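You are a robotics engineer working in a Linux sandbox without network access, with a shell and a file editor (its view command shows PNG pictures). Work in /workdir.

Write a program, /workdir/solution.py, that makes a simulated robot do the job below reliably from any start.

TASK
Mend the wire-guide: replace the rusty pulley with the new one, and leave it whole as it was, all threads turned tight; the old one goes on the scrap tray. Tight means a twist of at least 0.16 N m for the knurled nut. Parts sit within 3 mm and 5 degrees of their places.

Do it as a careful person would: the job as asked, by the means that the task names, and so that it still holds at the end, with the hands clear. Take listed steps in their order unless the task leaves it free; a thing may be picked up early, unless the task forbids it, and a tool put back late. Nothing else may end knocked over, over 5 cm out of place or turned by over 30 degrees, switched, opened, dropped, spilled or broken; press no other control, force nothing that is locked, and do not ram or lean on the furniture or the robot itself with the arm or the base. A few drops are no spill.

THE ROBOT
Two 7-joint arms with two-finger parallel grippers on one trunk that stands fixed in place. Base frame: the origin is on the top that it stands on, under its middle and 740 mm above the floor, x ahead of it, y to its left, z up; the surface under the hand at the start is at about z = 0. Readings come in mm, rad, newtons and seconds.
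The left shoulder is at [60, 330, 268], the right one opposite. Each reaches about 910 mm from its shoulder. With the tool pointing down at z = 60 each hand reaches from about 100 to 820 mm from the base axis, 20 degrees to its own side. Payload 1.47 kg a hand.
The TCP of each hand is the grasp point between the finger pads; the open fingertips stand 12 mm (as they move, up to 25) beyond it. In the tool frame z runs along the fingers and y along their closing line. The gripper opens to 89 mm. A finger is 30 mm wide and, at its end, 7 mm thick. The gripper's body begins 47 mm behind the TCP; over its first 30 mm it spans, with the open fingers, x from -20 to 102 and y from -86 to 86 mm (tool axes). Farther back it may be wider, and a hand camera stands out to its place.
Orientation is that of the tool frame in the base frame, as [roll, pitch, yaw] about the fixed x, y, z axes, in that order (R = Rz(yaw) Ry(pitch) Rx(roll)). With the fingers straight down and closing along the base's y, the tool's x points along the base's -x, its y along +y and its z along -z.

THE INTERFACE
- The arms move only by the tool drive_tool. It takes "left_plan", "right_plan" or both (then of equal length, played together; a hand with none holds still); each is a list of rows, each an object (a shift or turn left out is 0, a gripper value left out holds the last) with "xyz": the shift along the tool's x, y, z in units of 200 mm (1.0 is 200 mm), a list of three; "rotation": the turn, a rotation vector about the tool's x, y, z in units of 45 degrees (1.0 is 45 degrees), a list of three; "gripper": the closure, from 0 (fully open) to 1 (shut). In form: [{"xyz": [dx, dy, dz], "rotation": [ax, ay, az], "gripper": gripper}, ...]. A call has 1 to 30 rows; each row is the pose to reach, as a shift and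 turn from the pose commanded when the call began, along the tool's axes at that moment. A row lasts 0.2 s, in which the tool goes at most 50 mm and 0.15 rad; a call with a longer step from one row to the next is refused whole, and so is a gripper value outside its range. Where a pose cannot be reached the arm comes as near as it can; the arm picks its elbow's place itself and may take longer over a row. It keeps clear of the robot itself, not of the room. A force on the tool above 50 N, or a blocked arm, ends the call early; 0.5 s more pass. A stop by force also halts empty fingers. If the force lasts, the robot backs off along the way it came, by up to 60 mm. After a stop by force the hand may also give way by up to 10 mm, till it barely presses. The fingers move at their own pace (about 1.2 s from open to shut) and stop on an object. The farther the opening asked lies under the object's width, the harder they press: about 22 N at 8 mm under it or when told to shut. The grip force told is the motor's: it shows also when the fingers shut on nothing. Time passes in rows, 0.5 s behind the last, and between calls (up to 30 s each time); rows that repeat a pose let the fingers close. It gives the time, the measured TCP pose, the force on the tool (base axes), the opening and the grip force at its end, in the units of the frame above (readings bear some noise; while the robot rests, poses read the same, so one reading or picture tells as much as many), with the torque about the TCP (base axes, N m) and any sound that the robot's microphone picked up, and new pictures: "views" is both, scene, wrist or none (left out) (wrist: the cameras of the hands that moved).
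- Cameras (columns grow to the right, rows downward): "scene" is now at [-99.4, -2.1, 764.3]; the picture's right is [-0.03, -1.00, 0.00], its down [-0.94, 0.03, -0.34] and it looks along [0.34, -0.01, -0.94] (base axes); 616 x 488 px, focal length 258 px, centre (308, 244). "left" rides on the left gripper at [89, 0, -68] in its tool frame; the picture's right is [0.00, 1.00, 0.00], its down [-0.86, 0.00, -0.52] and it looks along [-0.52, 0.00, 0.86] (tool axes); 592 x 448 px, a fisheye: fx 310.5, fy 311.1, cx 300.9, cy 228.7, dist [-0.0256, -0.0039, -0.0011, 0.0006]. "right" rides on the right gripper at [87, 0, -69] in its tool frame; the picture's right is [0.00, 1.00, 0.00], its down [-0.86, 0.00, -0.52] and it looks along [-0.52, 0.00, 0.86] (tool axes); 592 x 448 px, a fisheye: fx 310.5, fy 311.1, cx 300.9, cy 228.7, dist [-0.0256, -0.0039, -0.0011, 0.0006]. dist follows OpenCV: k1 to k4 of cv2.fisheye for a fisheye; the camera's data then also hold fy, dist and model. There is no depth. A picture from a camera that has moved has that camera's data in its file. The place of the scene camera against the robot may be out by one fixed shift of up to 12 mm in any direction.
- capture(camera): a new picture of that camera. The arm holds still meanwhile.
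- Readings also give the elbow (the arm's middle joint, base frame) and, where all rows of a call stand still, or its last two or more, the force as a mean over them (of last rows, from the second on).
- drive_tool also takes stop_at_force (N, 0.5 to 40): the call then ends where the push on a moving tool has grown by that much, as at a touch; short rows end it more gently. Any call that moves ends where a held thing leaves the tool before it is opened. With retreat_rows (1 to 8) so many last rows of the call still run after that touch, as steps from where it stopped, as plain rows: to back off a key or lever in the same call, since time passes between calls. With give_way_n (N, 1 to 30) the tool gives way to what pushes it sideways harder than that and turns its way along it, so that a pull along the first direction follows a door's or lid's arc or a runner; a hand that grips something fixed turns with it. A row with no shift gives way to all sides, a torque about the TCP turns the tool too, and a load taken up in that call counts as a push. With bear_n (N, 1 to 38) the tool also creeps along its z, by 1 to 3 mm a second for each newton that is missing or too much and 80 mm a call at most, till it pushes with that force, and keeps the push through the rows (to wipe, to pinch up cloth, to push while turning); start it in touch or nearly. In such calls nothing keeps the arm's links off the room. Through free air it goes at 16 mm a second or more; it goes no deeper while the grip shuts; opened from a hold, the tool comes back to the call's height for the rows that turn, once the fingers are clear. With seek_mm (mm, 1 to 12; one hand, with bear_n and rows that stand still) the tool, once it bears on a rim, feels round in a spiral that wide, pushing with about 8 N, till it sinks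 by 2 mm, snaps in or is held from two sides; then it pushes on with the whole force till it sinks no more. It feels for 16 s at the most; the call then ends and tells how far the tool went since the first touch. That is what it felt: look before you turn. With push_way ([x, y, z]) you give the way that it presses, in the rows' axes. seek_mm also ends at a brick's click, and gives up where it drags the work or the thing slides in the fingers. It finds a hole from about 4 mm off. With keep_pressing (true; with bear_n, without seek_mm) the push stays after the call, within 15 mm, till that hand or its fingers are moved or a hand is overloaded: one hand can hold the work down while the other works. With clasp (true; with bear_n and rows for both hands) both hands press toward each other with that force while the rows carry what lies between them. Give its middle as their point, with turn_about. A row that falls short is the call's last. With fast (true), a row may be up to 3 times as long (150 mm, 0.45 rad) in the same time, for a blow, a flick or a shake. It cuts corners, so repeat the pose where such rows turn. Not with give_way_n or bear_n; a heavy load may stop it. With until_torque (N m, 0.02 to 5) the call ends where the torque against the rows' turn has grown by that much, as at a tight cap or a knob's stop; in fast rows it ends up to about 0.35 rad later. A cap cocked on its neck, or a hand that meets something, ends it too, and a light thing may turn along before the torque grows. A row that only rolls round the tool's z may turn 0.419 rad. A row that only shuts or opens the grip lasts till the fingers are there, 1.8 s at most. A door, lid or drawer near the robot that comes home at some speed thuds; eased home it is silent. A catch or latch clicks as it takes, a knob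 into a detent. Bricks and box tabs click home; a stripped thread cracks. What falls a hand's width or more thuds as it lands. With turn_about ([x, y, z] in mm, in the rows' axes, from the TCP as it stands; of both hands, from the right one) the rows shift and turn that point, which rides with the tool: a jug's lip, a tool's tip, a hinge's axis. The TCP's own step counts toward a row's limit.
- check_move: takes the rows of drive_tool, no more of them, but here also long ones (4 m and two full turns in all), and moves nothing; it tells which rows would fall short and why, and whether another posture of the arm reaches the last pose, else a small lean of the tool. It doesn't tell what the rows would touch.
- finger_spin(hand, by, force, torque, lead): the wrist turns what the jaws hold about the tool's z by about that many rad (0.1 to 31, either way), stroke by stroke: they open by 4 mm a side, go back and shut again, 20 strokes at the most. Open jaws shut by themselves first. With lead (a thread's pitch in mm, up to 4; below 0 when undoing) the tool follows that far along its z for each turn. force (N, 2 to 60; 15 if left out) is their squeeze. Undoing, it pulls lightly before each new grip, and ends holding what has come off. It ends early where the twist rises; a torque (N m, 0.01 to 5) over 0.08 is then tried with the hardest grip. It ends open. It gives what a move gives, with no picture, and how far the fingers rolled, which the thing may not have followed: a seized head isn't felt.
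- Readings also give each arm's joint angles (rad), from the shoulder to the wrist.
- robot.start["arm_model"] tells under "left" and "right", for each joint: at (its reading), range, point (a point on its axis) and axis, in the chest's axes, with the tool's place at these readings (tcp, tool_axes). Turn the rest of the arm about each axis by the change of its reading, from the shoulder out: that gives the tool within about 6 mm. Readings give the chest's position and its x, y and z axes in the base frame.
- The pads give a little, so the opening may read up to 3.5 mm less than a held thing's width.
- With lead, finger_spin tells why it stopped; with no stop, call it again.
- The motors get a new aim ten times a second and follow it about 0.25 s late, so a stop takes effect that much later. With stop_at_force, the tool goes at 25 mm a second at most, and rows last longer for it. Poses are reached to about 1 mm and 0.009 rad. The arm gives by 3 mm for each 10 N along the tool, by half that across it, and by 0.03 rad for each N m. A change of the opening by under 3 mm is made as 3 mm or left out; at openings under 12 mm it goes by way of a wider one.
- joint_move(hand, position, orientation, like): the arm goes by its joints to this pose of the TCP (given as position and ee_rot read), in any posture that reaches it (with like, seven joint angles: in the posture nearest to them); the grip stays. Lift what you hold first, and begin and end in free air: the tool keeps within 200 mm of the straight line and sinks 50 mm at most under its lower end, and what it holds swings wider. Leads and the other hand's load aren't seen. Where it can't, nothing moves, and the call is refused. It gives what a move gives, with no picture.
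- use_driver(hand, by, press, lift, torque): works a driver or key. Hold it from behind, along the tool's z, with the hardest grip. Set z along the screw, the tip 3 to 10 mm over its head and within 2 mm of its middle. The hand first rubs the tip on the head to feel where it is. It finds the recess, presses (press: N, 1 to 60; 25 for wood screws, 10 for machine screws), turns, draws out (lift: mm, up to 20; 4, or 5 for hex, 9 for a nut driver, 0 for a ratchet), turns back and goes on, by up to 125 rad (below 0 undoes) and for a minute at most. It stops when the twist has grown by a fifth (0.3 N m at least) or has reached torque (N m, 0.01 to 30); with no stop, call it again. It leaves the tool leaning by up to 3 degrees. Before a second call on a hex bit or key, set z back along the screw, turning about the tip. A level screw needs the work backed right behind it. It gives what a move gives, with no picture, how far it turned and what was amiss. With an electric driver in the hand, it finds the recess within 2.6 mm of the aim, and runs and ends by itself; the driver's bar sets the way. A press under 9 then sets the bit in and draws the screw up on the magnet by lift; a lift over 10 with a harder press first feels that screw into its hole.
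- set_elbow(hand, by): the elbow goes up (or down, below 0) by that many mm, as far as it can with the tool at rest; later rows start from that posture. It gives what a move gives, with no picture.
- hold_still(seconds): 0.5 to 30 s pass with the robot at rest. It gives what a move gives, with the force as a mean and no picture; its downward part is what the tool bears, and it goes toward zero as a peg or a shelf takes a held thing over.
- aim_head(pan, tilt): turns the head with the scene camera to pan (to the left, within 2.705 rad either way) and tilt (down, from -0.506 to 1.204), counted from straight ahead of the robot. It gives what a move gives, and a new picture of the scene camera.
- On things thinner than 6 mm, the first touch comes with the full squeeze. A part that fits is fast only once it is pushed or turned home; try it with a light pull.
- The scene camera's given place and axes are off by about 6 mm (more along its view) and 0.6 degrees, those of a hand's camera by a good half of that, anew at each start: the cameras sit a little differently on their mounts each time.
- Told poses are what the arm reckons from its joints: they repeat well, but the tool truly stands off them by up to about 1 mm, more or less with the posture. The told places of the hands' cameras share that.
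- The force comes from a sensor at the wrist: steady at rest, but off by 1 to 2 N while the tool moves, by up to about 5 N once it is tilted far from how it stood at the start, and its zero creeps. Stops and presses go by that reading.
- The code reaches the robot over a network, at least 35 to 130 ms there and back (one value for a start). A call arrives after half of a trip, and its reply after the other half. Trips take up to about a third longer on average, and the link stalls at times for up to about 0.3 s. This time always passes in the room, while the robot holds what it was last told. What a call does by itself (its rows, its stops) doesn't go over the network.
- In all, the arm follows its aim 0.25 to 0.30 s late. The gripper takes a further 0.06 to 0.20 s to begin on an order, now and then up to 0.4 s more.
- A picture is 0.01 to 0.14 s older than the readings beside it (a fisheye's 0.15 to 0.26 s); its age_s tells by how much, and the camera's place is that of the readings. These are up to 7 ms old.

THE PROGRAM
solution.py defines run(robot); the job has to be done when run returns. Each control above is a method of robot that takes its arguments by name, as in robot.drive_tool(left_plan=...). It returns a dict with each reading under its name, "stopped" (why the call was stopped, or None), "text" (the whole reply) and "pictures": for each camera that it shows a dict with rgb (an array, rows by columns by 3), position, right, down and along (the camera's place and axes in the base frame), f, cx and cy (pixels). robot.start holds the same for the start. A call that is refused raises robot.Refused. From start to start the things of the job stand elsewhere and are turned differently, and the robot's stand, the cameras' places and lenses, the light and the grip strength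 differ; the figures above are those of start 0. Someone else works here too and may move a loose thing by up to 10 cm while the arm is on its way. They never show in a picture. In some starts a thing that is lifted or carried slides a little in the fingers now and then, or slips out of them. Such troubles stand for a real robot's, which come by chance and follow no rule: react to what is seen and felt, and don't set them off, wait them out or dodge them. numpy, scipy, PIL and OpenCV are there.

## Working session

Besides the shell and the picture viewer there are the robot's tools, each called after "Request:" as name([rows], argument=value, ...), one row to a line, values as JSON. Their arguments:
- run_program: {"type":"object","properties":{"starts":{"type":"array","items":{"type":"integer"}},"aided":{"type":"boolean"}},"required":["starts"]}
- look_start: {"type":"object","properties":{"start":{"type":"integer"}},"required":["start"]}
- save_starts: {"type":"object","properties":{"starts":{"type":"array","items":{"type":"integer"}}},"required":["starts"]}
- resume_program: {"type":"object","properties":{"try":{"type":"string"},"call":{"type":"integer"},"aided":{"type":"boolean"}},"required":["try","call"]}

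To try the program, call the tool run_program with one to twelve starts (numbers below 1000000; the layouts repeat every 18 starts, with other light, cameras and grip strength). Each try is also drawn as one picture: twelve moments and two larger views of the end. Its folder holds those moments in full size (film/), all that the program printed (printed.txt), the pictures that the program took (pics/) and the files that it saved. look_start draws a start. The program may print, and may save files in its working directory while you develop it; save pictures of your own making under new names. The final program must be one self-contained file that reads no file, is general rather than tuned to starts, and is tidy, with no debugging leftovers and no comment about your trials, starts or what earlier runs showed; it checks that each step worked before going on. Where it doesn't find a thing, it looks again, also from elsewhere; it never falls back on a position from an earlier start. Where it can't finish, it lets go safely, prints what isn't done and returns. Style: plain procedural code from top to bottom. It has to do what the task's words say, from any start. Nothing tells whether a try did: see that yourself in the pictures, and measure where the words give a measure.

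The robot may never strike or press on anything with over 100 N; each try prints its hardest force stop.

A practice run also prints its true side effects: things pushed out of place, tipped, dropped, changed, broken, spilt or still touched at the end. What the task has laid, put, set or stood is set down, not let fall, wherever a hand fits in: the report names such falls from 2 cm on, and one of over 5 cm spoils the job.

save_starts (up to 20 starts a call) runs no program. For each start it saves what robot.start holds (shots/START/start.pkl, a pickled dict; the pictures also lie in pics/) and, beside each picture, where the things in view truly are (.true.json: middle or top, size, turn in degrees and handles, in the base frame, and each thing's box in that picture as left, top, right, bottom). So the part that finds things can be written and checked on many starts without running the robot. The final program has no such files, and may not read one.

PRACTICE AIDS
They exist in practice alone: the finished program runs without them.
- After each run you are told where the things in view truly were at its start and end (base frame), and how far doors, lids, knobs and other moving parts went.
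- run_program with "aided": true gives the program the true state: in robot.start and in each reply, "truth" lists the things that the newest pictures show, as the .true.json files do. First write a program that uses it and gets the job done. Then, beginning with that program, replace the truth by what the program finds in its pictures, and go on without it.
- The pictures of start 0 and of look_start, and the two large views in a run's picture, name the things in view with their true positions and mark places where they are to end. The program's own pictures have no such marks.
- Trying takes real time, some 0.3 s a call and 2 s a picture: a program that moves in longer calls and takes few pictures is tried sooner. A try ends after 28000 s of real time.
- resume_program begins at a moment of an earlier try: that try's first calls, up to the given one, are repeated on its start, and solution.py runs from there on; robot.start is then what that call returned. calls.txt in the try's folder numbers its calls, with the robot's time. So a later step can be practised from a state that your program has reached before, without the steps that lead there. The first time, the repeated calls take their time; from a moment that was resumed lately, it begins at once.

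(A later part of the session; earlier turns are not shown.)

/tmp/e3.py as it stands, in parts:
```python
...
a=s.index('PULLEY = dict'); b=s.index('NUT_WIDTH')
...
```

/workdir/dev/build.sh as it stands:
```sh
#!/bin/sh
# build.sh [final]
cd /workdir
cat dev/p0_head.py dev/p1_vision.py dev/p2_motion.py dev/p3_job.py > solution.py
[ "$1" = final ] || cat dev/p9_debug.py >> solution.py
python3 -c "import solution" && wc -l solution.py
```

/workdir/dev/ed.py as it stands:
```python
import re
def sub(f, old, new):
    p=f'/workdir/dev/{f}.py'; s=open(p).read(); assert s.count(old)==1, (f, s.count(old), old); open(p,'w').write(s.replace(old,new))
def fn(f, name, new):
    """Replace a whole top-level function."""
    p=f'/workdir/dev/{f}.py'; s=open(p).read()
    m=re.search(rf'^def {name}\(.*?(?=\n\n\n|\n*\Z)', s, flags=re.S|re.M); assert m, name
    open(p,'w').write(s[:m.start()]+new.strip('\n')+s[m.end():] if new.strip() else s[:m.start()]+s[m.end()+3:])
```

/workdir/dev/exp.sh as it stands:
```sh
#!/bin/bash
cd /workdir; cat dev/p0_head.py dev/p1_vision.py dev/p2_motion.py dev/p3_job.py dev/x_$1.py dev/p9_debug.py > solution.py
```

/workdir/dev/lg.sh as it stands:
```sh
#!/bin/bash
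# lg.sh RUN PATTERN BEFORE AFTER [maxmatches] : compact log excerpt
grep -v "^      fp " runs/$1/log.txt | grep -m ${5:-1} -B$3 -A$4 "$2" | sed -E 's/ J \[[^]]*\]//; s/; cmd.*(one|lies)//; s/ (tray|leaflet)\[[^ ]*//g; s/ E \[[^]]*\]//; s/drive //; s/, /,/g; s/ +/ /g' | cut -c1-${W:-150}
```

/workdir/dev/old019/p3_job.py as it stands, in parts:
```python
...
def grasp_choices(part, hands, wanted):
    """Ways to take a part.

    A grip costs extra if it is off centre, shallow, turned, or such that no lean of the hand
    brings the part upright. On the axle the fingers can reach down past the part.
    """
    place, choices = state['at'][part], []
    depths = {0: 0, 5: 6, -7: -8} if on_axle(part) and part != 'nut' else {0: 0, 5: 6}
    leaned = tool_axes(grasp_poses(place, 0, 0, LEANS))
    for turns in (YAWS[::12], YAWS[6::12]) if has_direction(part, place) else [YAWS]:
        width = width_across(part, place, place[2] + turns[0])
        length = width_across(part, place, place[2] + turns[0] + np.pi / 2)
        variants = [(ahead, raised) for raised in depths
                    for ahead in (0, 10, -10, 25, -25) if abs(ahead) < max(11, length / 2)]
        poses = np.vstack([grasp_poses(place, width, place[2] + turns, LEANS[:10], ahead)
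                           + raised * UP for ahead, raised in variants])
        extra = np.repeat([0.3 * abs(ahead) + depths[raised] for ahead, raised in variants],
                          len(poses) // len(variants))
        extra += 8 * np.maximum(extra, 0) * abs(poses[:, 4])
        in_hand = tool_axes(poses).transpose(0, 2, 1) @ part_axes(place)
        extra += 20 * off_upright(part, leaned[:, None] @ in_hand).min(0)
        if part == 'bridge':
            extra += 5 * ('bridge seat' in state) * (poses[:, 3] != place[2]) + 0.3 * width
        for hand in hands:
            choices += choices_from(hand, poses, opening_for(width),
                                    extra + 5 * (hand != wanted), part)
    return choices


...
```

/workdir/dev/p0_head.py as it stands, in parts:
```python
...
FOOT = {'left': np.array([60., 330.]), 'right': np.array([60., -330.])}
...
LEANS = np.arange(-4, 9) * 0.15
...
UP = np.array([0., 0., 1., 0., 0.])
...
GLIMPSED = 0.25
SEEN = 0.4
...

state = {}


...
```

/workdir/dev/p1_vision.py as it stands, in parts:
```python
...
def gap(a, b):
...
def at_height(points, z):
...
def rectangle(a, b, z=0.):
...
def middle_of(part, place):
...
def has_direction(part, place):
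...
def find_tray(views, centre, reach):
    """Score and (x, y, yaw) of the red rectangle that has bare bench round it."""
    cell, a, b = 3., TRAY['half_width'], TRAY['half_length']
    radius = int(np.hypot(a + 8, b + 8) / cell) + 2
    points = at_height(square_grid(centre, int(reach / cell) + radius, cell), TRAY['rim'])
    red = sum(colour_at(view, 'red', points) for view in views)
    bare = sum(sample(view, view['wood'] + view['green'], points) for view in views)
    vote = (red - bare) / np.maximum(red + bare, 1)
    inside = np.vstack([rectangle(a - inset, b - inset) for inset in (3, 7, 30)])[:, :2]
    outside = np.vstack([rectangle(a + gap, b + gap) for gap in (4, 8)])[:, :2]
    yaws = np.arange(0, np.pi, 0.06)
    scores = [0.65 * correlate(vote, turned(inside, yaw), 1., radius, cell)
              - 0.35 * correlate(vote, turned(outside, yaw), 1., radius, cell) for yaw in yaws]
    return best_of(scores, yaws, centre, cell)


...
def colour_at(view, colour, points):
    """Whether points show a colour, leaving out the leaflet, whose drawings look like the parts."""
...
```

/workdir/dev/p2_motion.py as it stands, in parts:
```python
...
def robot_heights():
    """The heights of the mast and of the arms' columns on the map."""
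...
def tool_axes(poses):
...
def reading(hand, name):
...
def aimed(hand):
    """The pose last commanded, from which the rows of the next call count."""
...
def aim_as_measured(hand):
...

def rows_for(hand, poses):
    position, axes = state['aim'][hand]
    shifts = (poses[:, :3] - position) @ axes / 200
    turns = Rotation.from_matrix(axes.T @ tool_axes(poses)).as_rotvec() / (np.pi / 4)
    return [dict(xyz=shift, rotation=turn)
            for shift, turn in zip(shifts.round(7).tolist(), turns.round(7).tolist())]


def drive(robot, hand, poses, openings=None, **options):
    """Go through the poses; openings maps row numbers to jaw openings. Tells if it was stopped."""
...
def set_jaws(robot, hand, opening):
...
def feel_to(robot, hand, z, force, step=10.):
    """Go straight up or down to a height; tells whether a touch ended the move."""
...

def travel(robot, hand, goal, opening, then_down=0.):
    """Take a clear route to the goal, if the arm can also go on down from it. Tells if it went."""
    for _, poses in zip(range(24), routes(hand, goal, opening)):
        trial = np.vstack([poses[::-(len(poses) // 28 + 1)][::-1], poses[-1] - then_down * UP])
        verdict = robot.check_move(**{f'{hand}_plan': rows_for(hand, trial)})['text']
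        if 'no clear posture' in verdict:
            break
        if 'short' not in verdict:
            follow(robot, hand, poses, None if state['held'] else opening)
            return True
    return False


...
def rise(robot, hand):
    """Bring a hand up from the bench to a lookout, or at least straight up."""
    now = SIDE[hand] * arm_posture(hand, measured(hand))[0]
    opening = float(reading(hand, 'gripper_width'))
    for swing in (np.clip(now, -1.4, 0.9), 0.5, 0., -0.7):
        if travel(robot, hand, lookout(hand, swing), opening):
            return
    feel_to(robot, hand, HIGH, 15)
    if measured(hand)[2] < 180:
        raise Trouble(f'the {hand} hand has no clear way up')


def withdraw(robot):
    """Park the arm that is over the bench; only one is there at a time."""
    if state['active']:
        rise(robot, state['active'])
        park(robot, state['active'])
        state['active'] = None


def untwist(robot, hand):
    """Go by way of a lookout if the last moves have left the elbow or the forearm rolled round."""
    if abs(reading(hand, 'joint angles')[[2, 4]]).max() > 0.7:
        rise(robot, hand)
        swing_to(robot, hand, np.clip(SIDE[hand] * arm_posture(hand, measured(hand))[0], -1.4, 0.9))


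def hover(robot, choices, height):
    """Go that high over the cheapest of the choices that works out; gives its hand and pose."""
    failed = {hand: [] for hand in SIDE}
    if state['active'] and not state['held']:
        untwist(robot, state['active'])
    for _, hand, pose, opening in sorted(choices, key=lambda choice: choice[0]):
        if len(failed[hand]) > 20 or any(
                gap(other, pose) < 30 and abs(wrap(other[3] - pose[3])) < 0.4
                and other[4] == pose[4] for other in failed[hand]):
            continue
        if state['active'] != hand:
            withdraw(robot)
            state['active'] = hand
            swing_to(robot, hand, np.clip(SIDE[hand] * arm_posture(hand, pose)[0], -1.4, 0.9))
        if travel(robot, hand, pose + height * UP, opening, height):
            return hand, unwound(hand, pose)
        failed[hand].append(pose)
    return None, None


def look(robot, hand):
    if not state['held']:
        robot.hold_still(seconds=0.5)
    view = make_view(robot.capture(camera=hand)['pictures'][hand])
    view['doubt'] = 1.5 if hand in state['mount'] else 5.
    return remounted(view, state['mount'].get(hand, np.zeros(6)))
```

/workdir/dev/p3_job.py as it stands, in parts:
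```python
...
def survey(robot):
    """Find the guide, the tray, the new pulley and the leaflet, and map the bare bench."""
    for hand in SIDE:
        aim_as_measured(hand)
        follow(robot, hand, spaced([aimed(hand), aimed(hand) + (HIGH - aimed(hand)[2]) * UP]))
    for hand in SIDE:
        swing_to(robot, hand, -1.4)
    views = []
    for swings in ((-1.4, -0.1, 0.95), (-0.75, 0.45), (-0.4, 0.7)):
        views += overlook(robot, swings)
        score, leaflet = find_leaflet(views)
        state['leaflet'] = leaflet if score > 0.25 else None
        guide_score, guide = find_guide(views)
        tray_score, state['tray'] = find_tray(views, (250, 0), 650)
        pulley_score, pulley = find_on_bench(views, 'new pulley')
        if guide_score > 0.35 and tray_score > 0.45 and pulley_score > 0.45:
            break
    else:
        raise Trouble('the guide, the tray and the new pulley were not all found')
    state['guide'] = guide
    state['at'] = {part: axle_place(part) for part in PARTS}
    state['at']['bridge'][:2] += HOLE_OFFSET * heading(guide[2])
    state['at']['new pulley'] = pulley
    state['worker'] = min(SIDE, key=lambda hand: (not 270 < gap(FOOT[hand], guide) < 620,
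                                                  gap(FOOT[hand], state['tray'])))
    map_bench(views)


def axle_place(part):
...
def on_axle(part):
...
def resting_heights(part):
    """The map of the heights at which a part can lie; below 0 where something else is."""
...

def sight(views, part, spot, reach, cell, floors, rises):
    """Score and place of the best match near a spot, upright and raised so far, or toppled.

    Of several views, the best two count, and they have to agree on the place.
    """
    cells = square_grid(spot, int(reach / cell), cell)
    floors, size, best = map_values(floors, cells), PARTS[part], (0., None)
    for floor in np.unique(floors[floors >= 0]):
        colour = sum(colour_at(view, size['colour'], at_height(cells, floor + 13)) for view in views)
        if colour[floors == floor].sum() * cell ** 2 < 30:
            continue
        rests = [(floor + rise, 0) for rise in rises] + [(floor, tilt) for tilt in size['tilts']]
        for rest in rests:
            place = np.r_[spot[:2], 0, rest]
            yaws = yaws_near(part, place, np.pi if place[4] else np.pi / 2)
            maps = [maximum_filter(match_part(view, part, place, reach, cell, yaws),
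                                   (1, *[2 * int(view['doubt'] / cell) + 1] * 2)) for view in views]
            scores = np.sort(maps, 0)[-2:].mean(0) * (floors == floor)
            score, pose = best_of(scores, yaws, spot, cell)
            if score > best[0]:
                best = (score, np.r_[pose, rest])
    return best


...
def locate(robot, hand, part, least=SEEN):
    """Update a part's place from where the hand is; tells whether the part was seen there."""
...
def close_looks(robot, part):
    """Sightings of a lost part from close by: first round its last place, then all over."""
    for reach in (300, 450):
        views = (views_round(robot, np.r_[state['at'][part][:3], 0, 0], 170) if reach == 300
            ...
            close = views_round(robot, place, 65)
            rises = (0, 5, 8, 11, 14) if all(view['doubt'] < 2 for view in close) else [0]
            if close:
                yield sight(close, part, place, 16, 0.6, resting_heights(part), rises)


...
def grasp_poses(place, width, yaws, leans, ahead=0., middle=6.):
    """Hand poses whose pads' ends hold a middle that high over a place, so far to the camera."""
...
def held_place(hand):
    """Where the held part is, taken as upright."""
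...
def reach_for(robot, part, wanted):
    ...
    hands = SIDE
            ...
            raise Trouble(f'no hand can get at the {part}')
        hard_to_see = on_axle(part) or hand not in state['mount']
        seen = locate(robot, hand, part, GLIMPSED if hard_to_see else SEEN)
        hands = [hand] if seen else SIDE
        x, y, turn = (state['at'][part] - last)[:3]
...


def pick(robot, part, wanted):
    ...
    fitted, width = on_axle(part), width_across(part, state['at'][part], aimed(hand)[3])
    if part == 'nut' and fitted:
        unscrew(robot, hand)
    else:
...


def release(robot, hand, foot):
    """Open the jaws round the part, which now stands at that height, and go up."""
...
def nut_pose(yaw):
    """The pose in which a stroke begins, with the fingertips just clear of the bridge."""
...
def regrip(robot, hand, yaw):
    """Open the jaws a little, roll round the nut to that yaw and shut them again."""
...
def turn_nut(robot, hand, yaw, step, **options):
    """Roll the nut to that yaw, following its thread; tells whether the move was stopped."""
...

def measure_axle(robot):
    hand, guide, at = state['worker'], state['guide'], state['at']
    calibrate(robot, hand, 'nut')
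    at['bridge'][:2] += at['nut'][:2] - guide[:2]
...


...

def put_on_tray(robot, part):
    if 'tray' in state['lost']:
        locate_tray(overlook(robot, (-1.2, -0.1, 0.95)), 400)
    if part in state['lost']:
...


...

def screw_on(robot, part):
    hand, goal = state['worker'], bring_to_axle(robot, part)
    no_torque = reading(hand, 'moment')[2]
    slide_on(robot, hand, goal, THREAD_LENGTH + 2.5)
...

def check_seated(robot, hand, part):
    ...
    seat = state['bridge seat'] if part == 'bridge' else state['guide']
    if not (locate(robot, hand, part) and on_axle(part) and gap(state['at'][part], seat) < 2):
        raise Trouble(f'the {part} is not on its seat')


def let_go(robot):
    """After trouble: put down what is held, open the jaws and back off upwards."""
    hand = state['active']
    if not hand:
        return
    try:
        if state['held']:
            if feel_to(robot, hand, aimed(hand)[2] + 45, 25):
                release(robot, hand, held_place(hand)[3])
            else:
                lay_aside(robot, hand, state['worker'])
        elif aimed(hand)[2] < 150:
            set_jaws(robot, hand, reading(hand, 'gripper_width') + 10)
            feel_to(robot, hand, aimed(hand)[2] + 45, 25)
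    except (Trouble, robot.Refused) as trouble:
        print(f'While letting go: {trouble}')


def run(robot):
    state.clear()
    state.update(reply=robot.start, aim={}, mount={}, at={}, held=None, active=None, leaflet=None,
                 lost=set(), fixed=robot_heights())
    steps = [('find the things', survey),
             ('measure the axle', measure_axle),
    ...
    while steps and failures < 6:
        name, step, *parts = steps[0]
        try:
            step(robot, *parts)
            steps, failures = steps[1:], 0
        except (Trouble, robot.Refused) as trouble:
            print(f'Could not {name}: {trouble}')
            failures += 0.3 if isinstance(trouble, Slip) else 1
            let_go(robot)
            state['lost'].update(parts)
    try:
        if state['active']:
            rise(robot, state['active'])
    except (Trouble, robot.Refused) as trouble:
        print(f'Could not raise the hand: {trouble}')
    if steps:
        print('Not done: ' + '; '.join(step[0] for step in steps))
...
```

```bash
cd /workdir && cat > /tmp/e.py <<'EOF'
import sys; sys.path.insert(0,'dev')
from ed import *
sub('p2_motion','''def travel(robot, hand, goal, opening, then_down=0.):''','''def verdict_on(robot, hand, poses):
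    return robot.check_move(**{f'{hand}_plan': rows_for(hand, np.array(poses))})['text']


def make_room(robot, hand):
    """Edge a low hand away from the robot's nearest column till it is free to go up."""
    for _ in range(4):
        pose = aimed(hand)
        if pose[2] > 250 or 'would meet' not in verdict_on(robot, hand, [pose + 50 * UP]):
            return
        away = pose[:2] - min((0, 0), *FOOT.values(), key=lambda column: gap(column, pose))
        drive(robot, hand, [pose + np.r_[10 * away / np.hypot(*away), 3, 0, 0]], stop_at_force=5)


def travel(robot, hand, goal, opening, then_down=0.):''')
sub('p2_motion',"""        trial = np.vstack([poses[::-(len(poses) // 28 + 1)][::-1], poses[-1] - then_down * UP])
        verdict = robot.check_move(**{f'{hand}_plan': rows_for(hand, trial)})['text']
""","""        some = poses[::-(len(poses) // 28 + 1)][::-1]
        verdict = verdict_on(robot, hand, [*some, poses[-1] - then_down * UP])
""")
sub('p2_motion','''    """Bring a hand up from the bench to a lookout, or at least straight up."""
''','''    """Bring a hand up from the bench to a lookout, or at least straight up."""
    make_room(robot, hand)
''')
sub('p2_motion',"""    if state['active'] and not state['held']:
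        untwist(robot, state['active'])
""","""    if state['active']:
        make_room(robot, state['active'])
        untwist(robot, state['active'])
""")
sub('p2_motion',"""    if abs(reading(hand, 'joint angles')[[2, 4]]).max() > 0.7:""","""    if not state['held'] and abs(reading(hand, 'joint angles')[[2, 4]]).max() > 0.7:""")
fn('p3_job','let_go','''def let_go(robot):
    """Put down what is held, if need be right where it is, open the jaws and back off upwards."""
    hand = state['active']
    if state['held'] and not feel_to(robot, hand, aimed(hand)[2] + 45, 25):
        attempt(robot, 'put the part aside', lay_aside, hand, state['worker'])
        if state['held']:
            feel_to(robot, hand, 15, 4)
    if state['held']:
        release(robot, hand, held_place(hand)[3])
    elif hand and aimed(hand)[2] < 150:
        set_jaws(robot, hand, reading(hand, 'gripper_width') + 10)
        feel_to(robot, hand, aimed(hand)[2] + 45, 25)


def attempt(robot, name, step, *arguments):
    """Run a step; if it does not work, say so and give the reason."""
    try:
        step(robot, *arguments)
    except (Trouble, robot.Refused) as trouble:
        print(f'Could not {name}: {trouble}')
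        return trouble
    return None
''')
sub('p3_job',"""        name, step, *parts = steps[0]
        try:
            step(robot, *parts)
            steps, failures = steps[1:], 0
        except (Trouble, robot.Refused) as trouble:
            print(f'Could not {name}: {trouble}')
            failures += 0.3 if isinstance(trouble, Slip) else 1
            let_go(robot)
            state['lost'].update(parts)
    try:
        if state['active']:
            rise(robot, state['active'])
    except (Trouble, robot.Refused) as trouble:
        print(f'Could not raise the hand: {trouble}')
""","""        trouble = attempt(robot, *steps[0])
        if trouble:
            failures += 0.3 if isinstance(trouble, Slip) else 1
            attempt(robot, 'let go', let_go)
            state['lost'].update(steps[0][2:])
        else:
            steps, failures = steps[1:], 0
    if state['active']:
        attempt(robot, 'raise the hand', rise, state['active'])
""")
EOF
python3 /tmp/e.py && dev/build.sh
```

```text
1587 solution.py
```

Request:
run_program(starts=[36,45,46,47,48,49,50,51,52,53], aided=true)

```text
start 36: the program ran to its end; ended at 479 s after 319 calls; force stops 0; side effects: none; picture: runs/026_start36/film.png
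truly, at the start (base frame, mm): new pulley middle [74.0, 225.0, 7.0], turned 178.0 degrees; pulley bridge middle [170.0, 44.0, 77.0], turned -90.0 degrees; knurled nut middle [170.0, 70.0, 92.0], turned -90.0 degrees; rusty pulley middle [170.0, 70.0, 65.0], turned -90.0 degrees; scrap tray middle [203.0, -198.0, 14.0], turned -145.0 degrees; leaflet middle [474.0, 82.0, 133.0], turned -86.0 degrees; guide wheel carton middle [545.0, 500.0, 25.0], turned -82.0 degrees; clamp strap middle [420.0, -370.0, 6.0], turned -93.0 degrees
truly, at the end (base frame, mm): pulley spacer middle [170.0, 70.0, 52.0], turned -90.0 degrees; new pulley middle [170.0, 70.0, 65.0], turned -138.0 degrees; pulley bridge middle [170.0, 44.0, 77.0], turned -90.0 degrees; knurled nut middle [170.0, 70.0, 92.0], turned 66.0 degrees; rusty pulley middle [203.0, -201.0, 11.0], turned -117.0 degrees; scrap tray middle [203.0, -198.0, 14.0], turned -145.0 degrees; leaflet middle [474.0, 82.0, 133.0], turned -86.0 degrees
The wire-guide is mended; the nut was turned to 0.28 N m.
calls 319 t 478.6 cpu 12 elbow 495.1 fmax 6

start 45: the program ran to its end; ended at 426 s after 248 calls; force stops 0; side effects: none; picture: runs/026_start45/film.png
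truly, at the start (base frame, mm): new pulley middle [100.0, 128.0, 7.0], turned 11.0 degrees; pulley bridge middle [170.0, 144.0, 77.0], turned -90.0 degrees; knurled nut middle [170.0, 170.0, 92.0], turned -90.0 degrees; rusty pulley middle [170.0, 170.0, 65.0], turned -90.0 degrees; scrap tray middle [136.0, -108.0, 14.0], turned 32.0 degrees; leaflet middle [458.0, 63.0, 133.0], turned -93.0 degrees; guide wheel carton middle [545.0, 600.0, 25.0], turned -82.0 degrees
truly, at the end (base frame, mm): new pulley middle [170.0, 170.0, 65.0], turned -136.0 degrees; pulley bridge middle [170.0, 144.0, 77.0], turned -90.0 degrees; knurled nut middle [170.0, 170.0, 92.0], turned 65.0 degrees; rusty pulley middle [137.0, -105.0, 11.0], turned 12.0 degrees; scrap tray middle [136.0, -108.0, 14.0], turned 32.0 degrees; leaflet middle [458.0, 63.0, 133.0], turned -93.0 degrees
The wire-guide is mended; the nut was turned to 0.27 N m.
calls 248 t 426.3 cpu 10 elbow 476.0 fmax 6

start 46: the program ran to its end; ended at 426 s after 277 calls; force stops 0; side effects: none; picture: runs/026_start46/film.png
truly, at the start (base frame, mm): new pulley middle [240.0, 132.0, 7.0], turned 145.0 degrees; pulley bridge middle [170.0, 44.0, 77.0], turned -90.0 degrees; knurled nut middle [170.0, 70.0, 92.0], turned -90.0 degrees; rusty pulley middle [170.0, 70.0, 65.0], turned -90.0 degrees; scrap tray middle [296.0, -255.0, 14.0], turned 92.0 degrees; leaflet middle [455.0, 57.0, 133.0], turned -91.0 degrees; guide wheel carton middle [545.0, 500.0, 25.0], turned -82.0 degrees; clamp strap middle [420.0, -370.0, 6.0], turned -93.0 degrees
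truly, at the end (base frame, mm): new pulley middle [170.0, 70.0, 65.0], turned -165.0 degrees; pulley bridge middle [170.0, 44.0, 77.0], turned -90.0 degrees; knurled nut middle [170.0, 70.0, 92.0], turned 51.0 degrees; rusty pulley middle [300.0, -252.0, 11.0], turned -99.0 degrees; scrap tray middle [296.0, -255.0, 14.0], turned 92.0 degrees; leaflet middle [455.0, 57.0, 133.0], turned -91.0 degrees
The wire-guide is mended; the nut was turned to 0.26 N m.
calls 277 t 425.8 cpu 11 elbow 507.9 fmax 8

start 47: the program ran to its end; ended at 551 s after 422 calls; force stops 0; side effects: none; picture: runs/026_start47/film.png
truly, at the start (base frame, mm): new pulley middle [121.0, 221.0, 7.0], turned 171.0 degrees; pulley bridge middle [170.0, 44.0, 77.0], turned -90.0 degrees; knurled nut middle [170.0, 70.0, 92.0], turned -90.0 degrees; rusty pulley middle [170.0, 70.0, 65.0], turned -90.0 degrees; scrap tray middle [282.0, -186.0, 14.0], turned 130.0 degrees; leaflet middle [414.0, 153.0, 133.0], turned -103.0 degrees; guide wheel carton middle [545.0, 500.0, 25.0], turned -82.0 degrees; clamp strap middle [420.0, -370.0, 6.0], turned -93.0 degrees
truly, at the end (base frame, mm): pulley spacer middle [170.0, 70.0, 52.0], turned -90.0 degrees; new pulley middle [170.0, 70.0, 65.0], turned 135.0 degrees; pulley bridge middle [170.0, 44.0, 77.0], turned -89.0 degrees; knurled nut middle [170.0, 70.0, 92.0], turned 35.0 degrees; rusty pulley middle [279.0, -184.0, 11.0], turned -66.0 degrees; scrap tray middle [282.0, -186.0, 14.0], turned 130.0 degrees; leaflet middle [414.0, 153.0, 133.0], turned -103.0 degrees
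The wire-guide is mended; the nut was turned to 0.28 N m.
calls 422 t 550.9 cpu 24 elbow 442.0 fmax 7

start 48: the program ran to its end; ended at 649 s after 452 calls; force stops 0; side effects: none; picture: runs/026_start48/film.png
truly, at the start (base frame, mm): new pulley middle [161.0, 360.0, 7.0], turned -85.0 degrees; pulley bridge middle [170.0, 144.0, 77.0], turned -90.0 degrees; knurled nut middle [170.0, 170.0, 92.0], turned -90.0 degrees; rusty pulley middle [170.0, 170.0, 65.0], turned -90.0 degrees; scrap tray middle [158.0, -142.0, 14.0], turned 21.0 degrees; leaflet middle [468.0, 165.0, 133.0], turned -93.0 degrees; guide wheel carton middle [545.0, 600.0, 25.0], turned -82.0 degrees; clamp strap middle [420.0, -270.0, 6.0], turned -93.0 degrees
truly, at the end (base frame, mm): pulley spacer middle [170.0, 170.0, 52.0], turned -90.0 degrees; new pulley middle [170.0, 170.0, 65.0], turned -59.0 degrees; pulley bridge middle [170.0, 144.0, 77.0], turned -90.0 degrees; knurled nut middle [170.0, 170.0, 92.0], turned 96.0 degrees; rusty pulley middle [157.0, -142.0, 11.0], turned -87.0 degrees; scrap tray middle [158.0, -142.0, 14.0], turned 21.0 degrees; leaflet middle [468.0, 165.0, 133.0], turned -93.0 degrees
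Could not take the nut off: the nut slipped out of the fingers
Could not take the bridge off: the bridge slipped out of the fingers
The wire-guide is mended; the nut was turned to 0.27 N m.
calls 452 t 648.7 cpu 66 elbow 428.1 fmax 4

start 49: the program ran to its end; ended at 547 s after 367 calls; force stops 0; side effects: none; picture: runs/026_start49/film.png
truly, at the start (base frame, mm): pulley spacer middle [170.0, 170.0, 52.0], turned -90.0 degrees; new pulley middle [199.0, 379.0, 7.0], turned 108.0 degrees; pulley bridge middle [170.0, 144.0, 77.0], turned -90.0 degrees; knurled nut middle [170.0, 170.0, 92.0], turned -90.0 degrees; rusty pulley middle [170.0, 170.0, 65.0], turned -90.0 degrees; scrap tray middle [145.0, -88.0, 14.0], turned -64.0 degrees; leaflet middle [499.0, 110.0, 133.0], turned -88.0 degrees; guide wheel carton middle [545.0, 600.0, 25.0], turned -82.0 degrees
truly, at the end (base frame, mm): pulley spacer middle [170.0, 170.0, 52.0], turned -90.0 degrees; new pulley middle [170.0, 170.0, 65.0], turned 4.0 degrees; pulley bridge middle [170.0, 144.0, 77.0], turned -90.0 degrees; knurled nut middle [170.0, 170.0, 92.0], turned 97.0 degrees; rusty pulley middle [147.0, -91.0, 11.0], turned -67.0 degrees; scrap tray middle [145.0, -88.0, 14.0], turned -64.0 degrees; leaflet middle [499.0, 110.0, 133.0], turned -88.0 degrees
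The wire-guide is mended; the nut was turned to 0.27 N m.
calls 367 t 547.0 cpu 24 elbow 424.1 fmax 4

start 50: the program ran to its end; ended at 791 s after 648 calls; force stops 0; side effects: none; picture: runs/026_start50/film.png
truly, at the start (base frame, mm): pulley spacer middle [170.0, -130.0, 52.0], turned -90.0 degrees; new pulley middle [83.0, 69.0, 7.0], turned 48.0 degrees; pulley bridge middle [170.0, -156.0, 77.0], turned -90.0 degrees; knurled nut middle [170.0, -130.0, 92.0], turned -90.0 degrees; rusty pulley middle [170.0, -130.0, 65.0], turned -90.0 degrees; scrap tray middle [119.0, -497.0, 14.0], turned 11.0 degrees; clamp strap middle [420.0, -570.0, 6.0], turned -93.0 degrees; leaflet middle [459.0, -216.0, 133.0], turned -94.0 degrees
truly, at the end (base frame, mm): new pulley middle [170.0, -130.0, 65.0], turned -69.0 degrees; pulley bridge middle [170.0, -156.0, 77.0], turned -89.0 degrees; knurled nut middle [170.0, -130.0, 92.0], turned 3.0 degrees; rusty pulley middle [120.0, -497.0, 11.0], turned 178.0 degrees; scrap tray middle [119.0, -497.0, 14.0], turned 11.0 degrees; leaflet middle [459.0, -216.0, 133.0], turned -94.0 degrees
Could not put the rusty pulley on the tray: the rusty pulley slipped out of the fingers
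Could not put the rusty pulley on the tray: the fingers missed the rusty pulley
Could not put the new pulley on: the new pulley slipped out of the fingers
The wire-guide is mended; the nut was turned to 0.30 N m.
calls 648 t 790.5 cpu 43 elbow 445.2 fmax 16

start 51: the program ran to its end; ended at 425 s after 287 calls; force stops 0; side effects: none; picture: runs/026_start51/film.png
truly, at the start (base frame, mm): new pulley middle [92.0, 49.0, 7.0], turned 70.0 degrees; pulley bridge middle [170.0, 44.0, 77.0], turned -90.0 degrees; knurled nut middle [170.0, 70.0, 92.0], turned -90.0 degrees; rusty pulley middle [170.0, 70.0, 65.0], turned -90.0 degrees; scrap tray middle [69.0, -159.0, 14.0], turned -163.0 degrees; leaflet middle [382.0, 69.0, 133.0], turned -103.0 degrees; clamp strap middle [420.0, -370.0, 6.0], turned -93.0 degrees
truly, at the end (base frame, mm): new pulley middle [170.0, 70.0, 65.0], turned 104.0 degrees; pulley bridge middle [170.0, 44.0, 77.0], turned -90.0 degrees; knurled nut middle [170.0, 70.0, 92.0], turned -12.0 degrees; rusty pulley middle [69.0, -162.0, 11.0], turned -83.0 degrees; scrap tray middle [69.0, -159.0, 14.0], turned -163.0 degrees; leaflet middle [382.0, 69.0, 133.0], turned -103.0 degrees
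The wire-guide is mended; the nut was turned to 0.24 N m.
calls 287 t 424.8 cpu 10 elbow 439.9 fmax 3

start 52: the program ran to its end; ended at 683 s after 783 calls; force stops 0; side effects: none; picture: runs/026_start52/film.png
truly, at the start (base frame, mm): pulley spacer middle [170.0, 70.0, 52.0], turned -90.0 degrees; new pulley middle [-3.0, 221.0, 7.0], turned 5.0 degrees; pulley bridge middle [170.0, 44.0, 77.0], turned -90.0 degrees; knurled nut middle [170.0, 70.0, 92.0], turned -90.0 degrees; rusty pulley middle [170.0, 70.0, 65.0], turned -90.0 degrees; scrap tray middle [151.0, -183.0, 14.0], turned -46.0 degrees; leaflet middle [490.0, -14.0, 133.0], turned -88.0 degrees; guide wheel carton middle [545.0, 500.0, 25.0], turned -82.0 degrees
truly, at the end (base frame, mm): pulley spacer middle [170.0, 70.0, 52.0], turned -90.0 degrees; new pulley middle [170.0, 70.0, 65.0], turned -106.0 degrees; pulley bridge middle [170.0, 44.0, 77.0], turned -90.0 degrees; knurled nut middle [170.0, 70.0, 92.0], turned 77.0 degrees; rusty pulley middle [150.0, -183.0, 11.0], turned -106.0 degrees; scrap tray middle [151.0, -183.0, 14.0], turned -46.0 degrees; leaflet middle [490.0, -14.0, 133.0], turned -88.0 degrees
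The wire-guide is mended; the nut was turned to 0.26 N m.
calls 783 t 682.9 cpu 35 elbow 502.9 fmax 8

start 53: the program ran to its end; ended at 524 s after 407 calls; force stops 0; side effects: none; picture: runs/026_start53/film.png
truly, at the start (base frame, mm): new pulley middle [90.0, 210.0, 7.0], turned 129.0 degrees; pulley bridge middle [170.0, -56.0, 77.0], turned -90.0 degrees; knurled nut middle [170.0, -30.0, 92.0], turned -90.0 degrees; rusty pulley middle [170.0, -30.0, 65.0], turned -90.0 degrees; scrap tray middle [223.0, -367.0, 14.0], turned -27.0 degrees; leaflet middle [394.0, -31.0, 133.0], turned -75.0 degrees; clamp strap middle [420.0, -470.0, 6.0], turned -93.0 degrees; leaflet middle [751.0, -430.0, 133.0], turned 90.0 degrees
truly, at the end (base frame, mm): new pulley middle [170.0, -30.0, 65.0], turned -80.0 degrees; pulley bridge middle [170.0, -56.0, 77.0], turned -90.0 degrees; knurled nut middle [170.0, -30.0, 92.0], turned 85.0 degrees; rusty pulley middle [224.0, -368.0, 11.0], turned -178.0 degrees; scrap tray middle [223.0, -367.0, 14.0], turned -27.0 degrees; leaflet middle [394.0, -31.0, 133.0], turned -75.0 degrees
The wire-guide is mended; the nut was turned to 0.26 N m.
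calls 407 t 524.3 cpu 15 elbow 440.0 fmax 7
```

```bash
cd /workdir; W=170 dev/lg.sh 026_start51 "tighten right" 5 6; cat > dev/x_undo.py <<'EOF'


def run(robot):
    state.clear()
    state.update(reply=robot.start, aim={}, mount={}, at={}, held=None, active='right', leaflet=None, lost=set(), fixed=robot_heights())
    h = 'right'; aim_as_measured(h); p = aimed(h)
    state['guide'] = np.r_[p[:2], -np.pi / 2]; state['at']['nut'] = axle_place('nut')
    robot.hold_still(seconds=20)
    feel_to(robot, h, nut_pose(0)[2], 5)
    drive(robot, h, [aimed(h)] * 3); m0 = reading(h, 'moment')[2]
    regrip(robot, h, p[3])
    out = []
    for i in range(22):
        turn_nut(robot, h, aimed(h)[3] + 0.02, 0.1); drive(robot, h, [aimed(h)] * 3)
        out.append(round(reading(h, 'moment')[2] - m0, 2))
    print(*out)
EOF
dev/exp.sh undo
```

```text
 #277 414.9 r 3 [169.8,70.4,109.8] [0.002,0.113] F [-0.4,0.1,0.1] M 0.21 w 26.9 27.7 
 #278 415.7 r 1 [169.8,70.4,109.8] [0.001,0.077] F [0.1,-0.1,-0.3] M 0.26 w 26.9 27.8 
 #279 416.8 r 3 [169.8,70.4,109.8] [0.001,0.077] F [-0.1,-0.3,-0.2] M 0.24 w 26.9 27.9 
 #280 417.6 r 1 [169.8,70.4,109.8] [0.002,0.04] F [-0.5,0.0,-0.1] M 0.3 w 26.9 27.9 
 #281 418.8 r 3 [169.8,70.4,109.8] [0.002,0.04] F [-0.5,-0.1,0.0] M 0.26 w 26.9 27.6 
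 tighten right 0.02 -> 0.24000000000000002
 #282 420.6 r 4 [169.9,69.8,165.1] [0.0,0.028] F [-0.2,0.9,-0.6] M 0.01 w 39.1 0.1 
locate right nut
 #284 capture right new[170,70,65]104/0 bridge[170,44,77]-90/0 nut[170,70,92]-12/0 rusty[69,-162,11]-83/0
 found nut 0.77 [170.69 70.02 -1.54 82. 0. ]
 #287 424.8 r 12 [284.9,-46.9,389.6] [-0.258,0.909] F [-0.4,0.2,-0.3] M 0.0 w 39.1 0.0 
```

Request:
resume_program(try="026_start51", call=282)

```text
start 51: the program ran to its end; ended at 490 s after 48 calls; force stops 0; side effects: wh nut is still touched; picture: runs/027_start51/film.png
truly, at the start (base frame, mm): new pulley middle [92.0, 49.0, 7.0], turned 70.0 degrees; pulley bridge middle [170.0, 44.0, 77.0], turned -90.0 degrees; knurled nut middle [170.0, 70.0, 92.0], turned -90.0 degrees; rusty pulley middle [170.0, 70.0, 65.0], turned -90.0 degrees; scrap tray middle [69.0, -159.0, 14.0], turned -163.0 degrees; leaflet middle [382.0, 69.0, 133.0], turned -103.0 degrees; clamp strap middle [420.0, -370.0, 6.0], turned -93.0 degrees
truly, at the end (base frame, mm): new pulley middle [170.0, 70.0, 65.0], turned 104.0 degrees; pulley bridge middle [170.0, 44.0, 77.0], turned -90.0 degrees; knurled nut middle [170.0, 70.0, 92.0], turned 11.0 degrees; rusty pulley middle [69.0, -162.0, 11.0], turned -83.0 degrees; scrap tray middle [69.0, -159.0, 14.0], turned -163.0 degrees; leaflet middle [382.0, 69.0, 133.0], turned -103.0 degrees
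-0.24 -0.26 -0.25 -0.23 -0.19 -0.2 -0.19 -0.19 -0.19 -0.19 -0.16 -0.17 -0.14 -0.13 -0.12 -0.1 -0.09 -0.08 -0.05 -0.06 -0.04 -0.01
calls 48 t 489.6 cpu 0 elbow 561.1 fmax 2
```

```bash
cd /workdir; dev/build.sh final; awk 'length>100{print FILENAME": "FNR": "length": "$0}' dev/p[0-3]*.py; python3 -m pyflakes solution.py 2>&1 | head; python3 - <<'EOF'
import ast,re
s=open('solution.py').read(); t=ast.parse(s)
names=[n.name for n in t.body if isinstance(n,(ast.FunctionDef,ast.ClassDef))]+[x.id for n in t.body if isinstance(n,ast.Assign) for x in n.targets if isinstance(x,ast.Name)]
print('unused',[n for n in names if len(re.findall(r'\b'+n+r'\b',s))<2])
print('nodoc',[n.name for n in t.body if isinstance(n,ast.FunctionDef) and not ast.get_docstring(n) and len(n.body)>3])
for n in ast.walk(t):
    if isinstance(n,ast.FunctionDef):
        st={x.id for x in ast.walk(n) if isinstance(x,ast.Name) and isinstance(x.ctx,ast.Store)}|{a.arg for a in n.args.args}
        ld={x.id for x in ast.walk(n) if isinstance(x,ast.Name) and isinstance(x.ctx,ast.Load)}
        if st-ld-{'_'}: print(n.name,'unused',st-ld-{'_'})
        if st&set(names): print(n.name,'shadows',st&set(names))
print({k:len(re.findall("'"+k+"'",s)) for k in 'wood green paper steel blue orange red rust'.split()})
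EOF
```

```text
1523 solution.py
dev/p1_vision.py: 183: 101:     x, y, z = (rows[:, None, :3] + np.outer(1.5 ** np.arange(9), eye @ axes / np.linalg.norm(eye))).T
dev/p3_job.py: 104: 101:         colour = sum(colour_at(view, size['colour'], at_height(cells, floor + 13)) for view in views)
dev/p3_job.py: 261: 101:     leaned, middle = tool_axes(grasp_poses(place, 0, 0, LEANS)), middle_of(part, place)[2] - place[3]
python3.13: No module named pyflakes
unused []
nodoc ['rows_for', 'look', 'measure_axle', 'locate_tray', 'put_on_tray', 'put_on', 'screw_on', 'run']
find_tray shadows {'gap'}
sight shadows {'rise'}
{'wood': 6, 'green': 3, 'paper': 2, 'steel': 1, 'blue': 1, 'orange': 2, 'red': 1, 'rust': 1}
```

```bash
cd /workdir && cat > /tmp/e.py <<'EOF'
import sys; sys.path.insert(0,'dev')
from ed import *
sub('p1_vision',"""    x, y, z = (rows[:, None, :3] + np.outer(1.5 ** np.arange(9), eye @ axes / np.linalg.norm(eye))).T
""","""    to_eye = np.outer(1.5 ** np.arange(9), eye @ axes / np.linalg.norm(eye))
    x, y, z = (rows[:, None, :3] + to_eye).T
""")
sub('p1_vision',"rectangle(a + gap, b + gap) for gap in (4, 8)","rectangle(a + margin, b + margin) for margin in (4, 8)")
sub('p3_job',"""        colour = sum(colour_at(view, size['colour'], at_height(cells, floor + 13)) for view in views)
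        if colour[floors == floor].sum() * cell ** 2 < 30:
            continue
        rests = [(floor + rise, 0) for rise in rises] +""","""        paint = sum(colour_at(view, size['colour'], at_height(cells, floor + 13)) for view in views)
        if paint[floors == floor].sum() * cell ** 2 < 30:
            continue
        rests = [(floor + lift, 0) for lift in lifts] +""")
sub('p3_job',"cell, floors, rises):","cell, floors, lifts):")
sub('p3_job',"upright and raised so far, or toppled.","upright and lifted so far, or toppled.")
sub('p3_job',"            rises = (0, 5","            lifts = (0, 5")
sub('p3_job',"resting_heights(part), rises)","resting_heights(part), lifts)")
sub('p2_motion',"def rows_for(hand, poses):\n",'def rows_for(hand, poses):\n    """Poses as rows of a plan: shifts and turns from the pose last commanded."""\n')
sub('p2_motion',"def look(robot, hand):\n",'def look(robot, hand):\n    """A new view from a hand\'s camera; its doubt is how far places seen in it may be off."""\n')
sub('p3_job',"def measure_axle(robot):\n",'def measure_axle(robot):\n    """Calibrate the working hand on the nut, which gives the axle, and read the bridge\'s yaw."""\n')
sub('p3_job',"def put_on_tray(robot, part):\n",'def put_on_tray(robot, part):\n    """Set a part down in the middle of the tray, with the other hand if the first cannot."""\n')
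sub('p3_job',"def screw_on(robot, part):\n",'def screw_on(robot, part):\n    """Set the nut on the end of its thread, run it down and tighten it."""\n')
sub('p3_job',"def run(robot):\n",'def run(robot):\n    """Do the steps in order; after one that fails, let go, look again and repeat it."""\n')
sub('p0_head',"state = {}\n","# What the program has found out so far: the places of the things, the grip, the last reply.\nstate = {}\n")
EOF
python3 /tmp/e.py && dev/build.sh && awk 'length>100{print FILENAME": "FNR}' dev/p[0-3]*.py; cat > dev/scores.py <<'EOF'
import sys,glob,re,collections
S=collections.defaultdict(list)
for pre in sys.argv[1:]:
  for f in sorted(glob.glob(f'runs/{pre}_*/log.txt')):
    step='';ctx='';name=f.split('/')[1].replace('_start',':')
    for l in open(f):
        w=l.split()
        if not w: continue
        if w[0] in('take_off','put_on','put_on_tray','screw_on','measure_axle'): step=w[0]
        if w[0] in('pick','lay_aside','slide_on','calibrate'): ctx=w[0]
        m=re.match(r' +found (.*?) ([01]\.\d\d)',l)
        if m: S[(m[1],step,ctx)].append((float(m[2]),name))
        m=re.match(r' +(find_tray|find_guide|find_leaflet|find_on_bench).*?(\d*) -> ([01]\.\d\d)',l)
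        if m: S[(m[1],m[2])].append((float(m[3]),name))
for k,v in sorted(S.items()):
    v.sort(); print(*k,'n',len(v),'med',v[len(v)//2][0],'low',*[f'{a}({b})' for a,b in v[:3]])
EOF
python3 dev/scores.py 024 026; grep -h "sits_well" runs/02[46]_*/log.txt | sort | uniq -c; grep -c seek runs/02[46]_*/log.txt | grep -v ":0"
```

```text
1595 solution.py
dev/p3_job.py: 261
bridge put_on pick n 19 med 0.84 low 0.03(024:44) 0.74(026:50) 0.75(024:40)
bridge put_on slide_on n 18 med 0.65 low 0.57(024:42) 0.61(026:50) 0.62(024:39)
bridge take_off lay_aside n 19 med 0.81 low 0.74(026:50) 0.75(024:37) 0.75(024:40)
bridge take_off pick n 21 med 0.66 low 0.56(026:50) 0.61(024:39) 0.61(024:44)
find_guide  n 19 med 0.48 low 0.41(026:48) 0.43(026:49) 0.45(024:38)
find_leaflet  n 19 med 0.58 low 0.51(024:41) 0.53(026:48) 0.55(024:38)
find_on_bench  n 19 med 0.66 low 0.57(026:52) 0.58(024:36) 0.6(024:40)
find_tray 130 n 19 med 0.76 low 0.63(026:46) 0.65(026:47) 0.68(024:41)
find_tray 650 n 19 med 0.73 low 0.59(026:48) 0.64(024:41) 0.64(026:46)
new pulley put_on calibrate n 40 med 0.66 low 0.39(026:48) 0.44(026:48) 0.49(024:40)
new pulley put_on lay_aside n 12 med 0.73 low 0.61(026:52) 0.61(026:53) 0.62(026:50)
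new pulley put_on pick n 40 med 0.81 low 0.0(024:40) 0.43(026:48) 0.52(024:40)
new pulley put_on slide_on n 18 med 0.64 low 0.45(026:50) 0.51(024:44) 0.54(024:39)
nut measure_axle calibrate n 76 med 0.79 low 0.46(024:42) 0.48(024:39) 0.49(024:42)
nut screw_on pick n 21 med 0.89 low 0.0(026:47) 0.0(026:49) 0.71(026:50)
nut screw_on slide_on n 18 med 0.79 low 0.71(024:42) 0.72(024:40) 0.72(026:36)
nut take_off lay_aside n 19 med 0.89 low 0.73(026:50) 0.84(024:42) 0.86(024:40)
nut take_off pick n 20 med 0.87 low 0.68(026:45) 0.71(026:50) 0.77(026:48)
rusty pulley put_on_tray calibrate n 5 med 0.68 low 0.56(026:50) 0.65(026:50) 0.68(026:50)
rusty pulley put_on_tray lay_aside n 2 med 0.63 low 0.63(026:50) 0.63(026:50)
rusty pulley put_on_tray pick n 43 med 0.61 low 0.32(026:52) 0.34(024:42) 0.35(026:50)
      6     sits_well left -> True
     48     sits_well right -> True
runs/024_start39/log.txt:1
runs/024_start40/log.txt:1
runs/024_start41/log.txt:1
runs/024_start42/log.txt:1
runs/026_start36/log.txt:1
runs/026_start46/log.txt:1
runs/026_start49/log.txt:1
runs/026_start50/log.txt:1
runs/026_start51/log.txt:1
runs/026_start52/log.txt:1
```

```bash
cd /workdir && cat > /tmp/e.py <<'EOF'
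import sys; sys.path.insert(0,'dev')
from ed import *
sub('p3_job',"""    leaned, middle = tool_axes(grasp_poses(place, 0, 0, LEANS)), middle_of(part, place)[2] - place[3]
""","""    leaned = tool_axes(grasp_poses(place, 0, 0, LEANS))
    middle = middle_of(part, place)[2] - place[3]
""")
sub('p3_job',"""        hard_to_see = on_axle(part) or hand not in state['mount']
        seen = locate(robot, hand, part, GLIMPSED if hard_to_see else SEEN)
""","""        centred = on_axle(part) and not has_direction(part, last)
        seen = centred or locate(robot, hand, part, SEEN if hand in state['mount'] else GLIMPSED)
""")
sub('p3_job',"    if part == 'nut' and fitted:\n","    if part == 'nut' and fitted and state['at'][part][4] == 0:\n")
sub('p3_job',"""    if not (locate(robot, hand, part) and on_axle(part) and gap(state['at'][part], seat) < 2):
""","""    seen = locate(robot, hand, part, GLIMPSED)
    if not (seen and on_axle(part) and gap(state['at'][part], seat) < 2):
""")
sub('p3_job',"for swings in ((-1.4, -0.1, 0.95), (-0.75, 0.45), (-0.4, 0.7)):","for swings, least in (((-1.4, -0.1, 0.95), 0.45), ((-0.75, 0.45), 0.4), ((-0.4, 0.7), 0.33)):")
sub('p3_job',"if guide_score > 0.35 and tray_score > 0.45 and pulley_score > 0.45:","if min(1.3 * guide_score, tray_score, pulley_score) > least:")
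EOF
python3 /tmp/e.py && dev/build.sh; for r in 024_start39 024_start40 024_start41 024_start42 026_start36 026_start46 026_start49 026_start50 026_start51 026_start52; do awk '/^put_on |^screw_on/{p=$2} /sits_well/{getline g} /seek/{split(prev,a,/[][]/); split($0,b,/[][]/); split(g,c,/[][]/); print p, "|", c[2], "|", a[2], "->", b[2], "F", b[6]} {prev=$0}' runs/$r/log.txt; done
```

```text
1597 solution.py
new | -0.38 -0.   17.9  | 170.5, 168.9, 118.9 -> 171.4, 170.7, 82.9 F -0.1, -0.1, 1.0
new | -1.58 -0.   19.09 | 171.5, -25.2, 120.0 -> 169.9, -28.4, 83.9 F 0.0, 0.1, -0.2
new | -1.56 -0.   18.7  | 171.2, 73.2, 119.7 -> 170.0, 70.9, 83.4 F 0.0, -0.6, 0.6
new |  0.24  0.   17.7  | 169.0, 70.9, 118.0 -> 170.4, 69.9, 82.3 F -0.5, 0.1, 0.7
new | -0.96  0.   18.7  | 169.8, 72.1, 118.9 -> 170.4, 70.9, 83.2 F -0.3, -0.4, 0.2
new | -1.05 -0.   17.3  | 171.0, 70.7, 116.5 -> 170.3, 71.2, 81.0 F 0.2, 0.0, 0.9
new | -0.53  0.   17.8  | 169.9, 170.9, 117.2 -> 170.5, 170.0, 82.8 F -0.4, -0.4, 1.0
bridge |  1.02 -0.   20.5  | 168.9, -155.3, 117.8 -> 169.2, -156.4, 96.8 F 15.3, 2.0, 5.5
new | -0.13 -0.   18.2  | 170.2, 70.4, 118.0 -> 169.9, 70.9, 82.5 F -0.1, -0.7, -0.2
new | -1.25  0.   17.4  | 170.7, 72.1, 117.1 -> 169.5, 71.6, 82.0 F 0.5, -0.5, 0.7
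```

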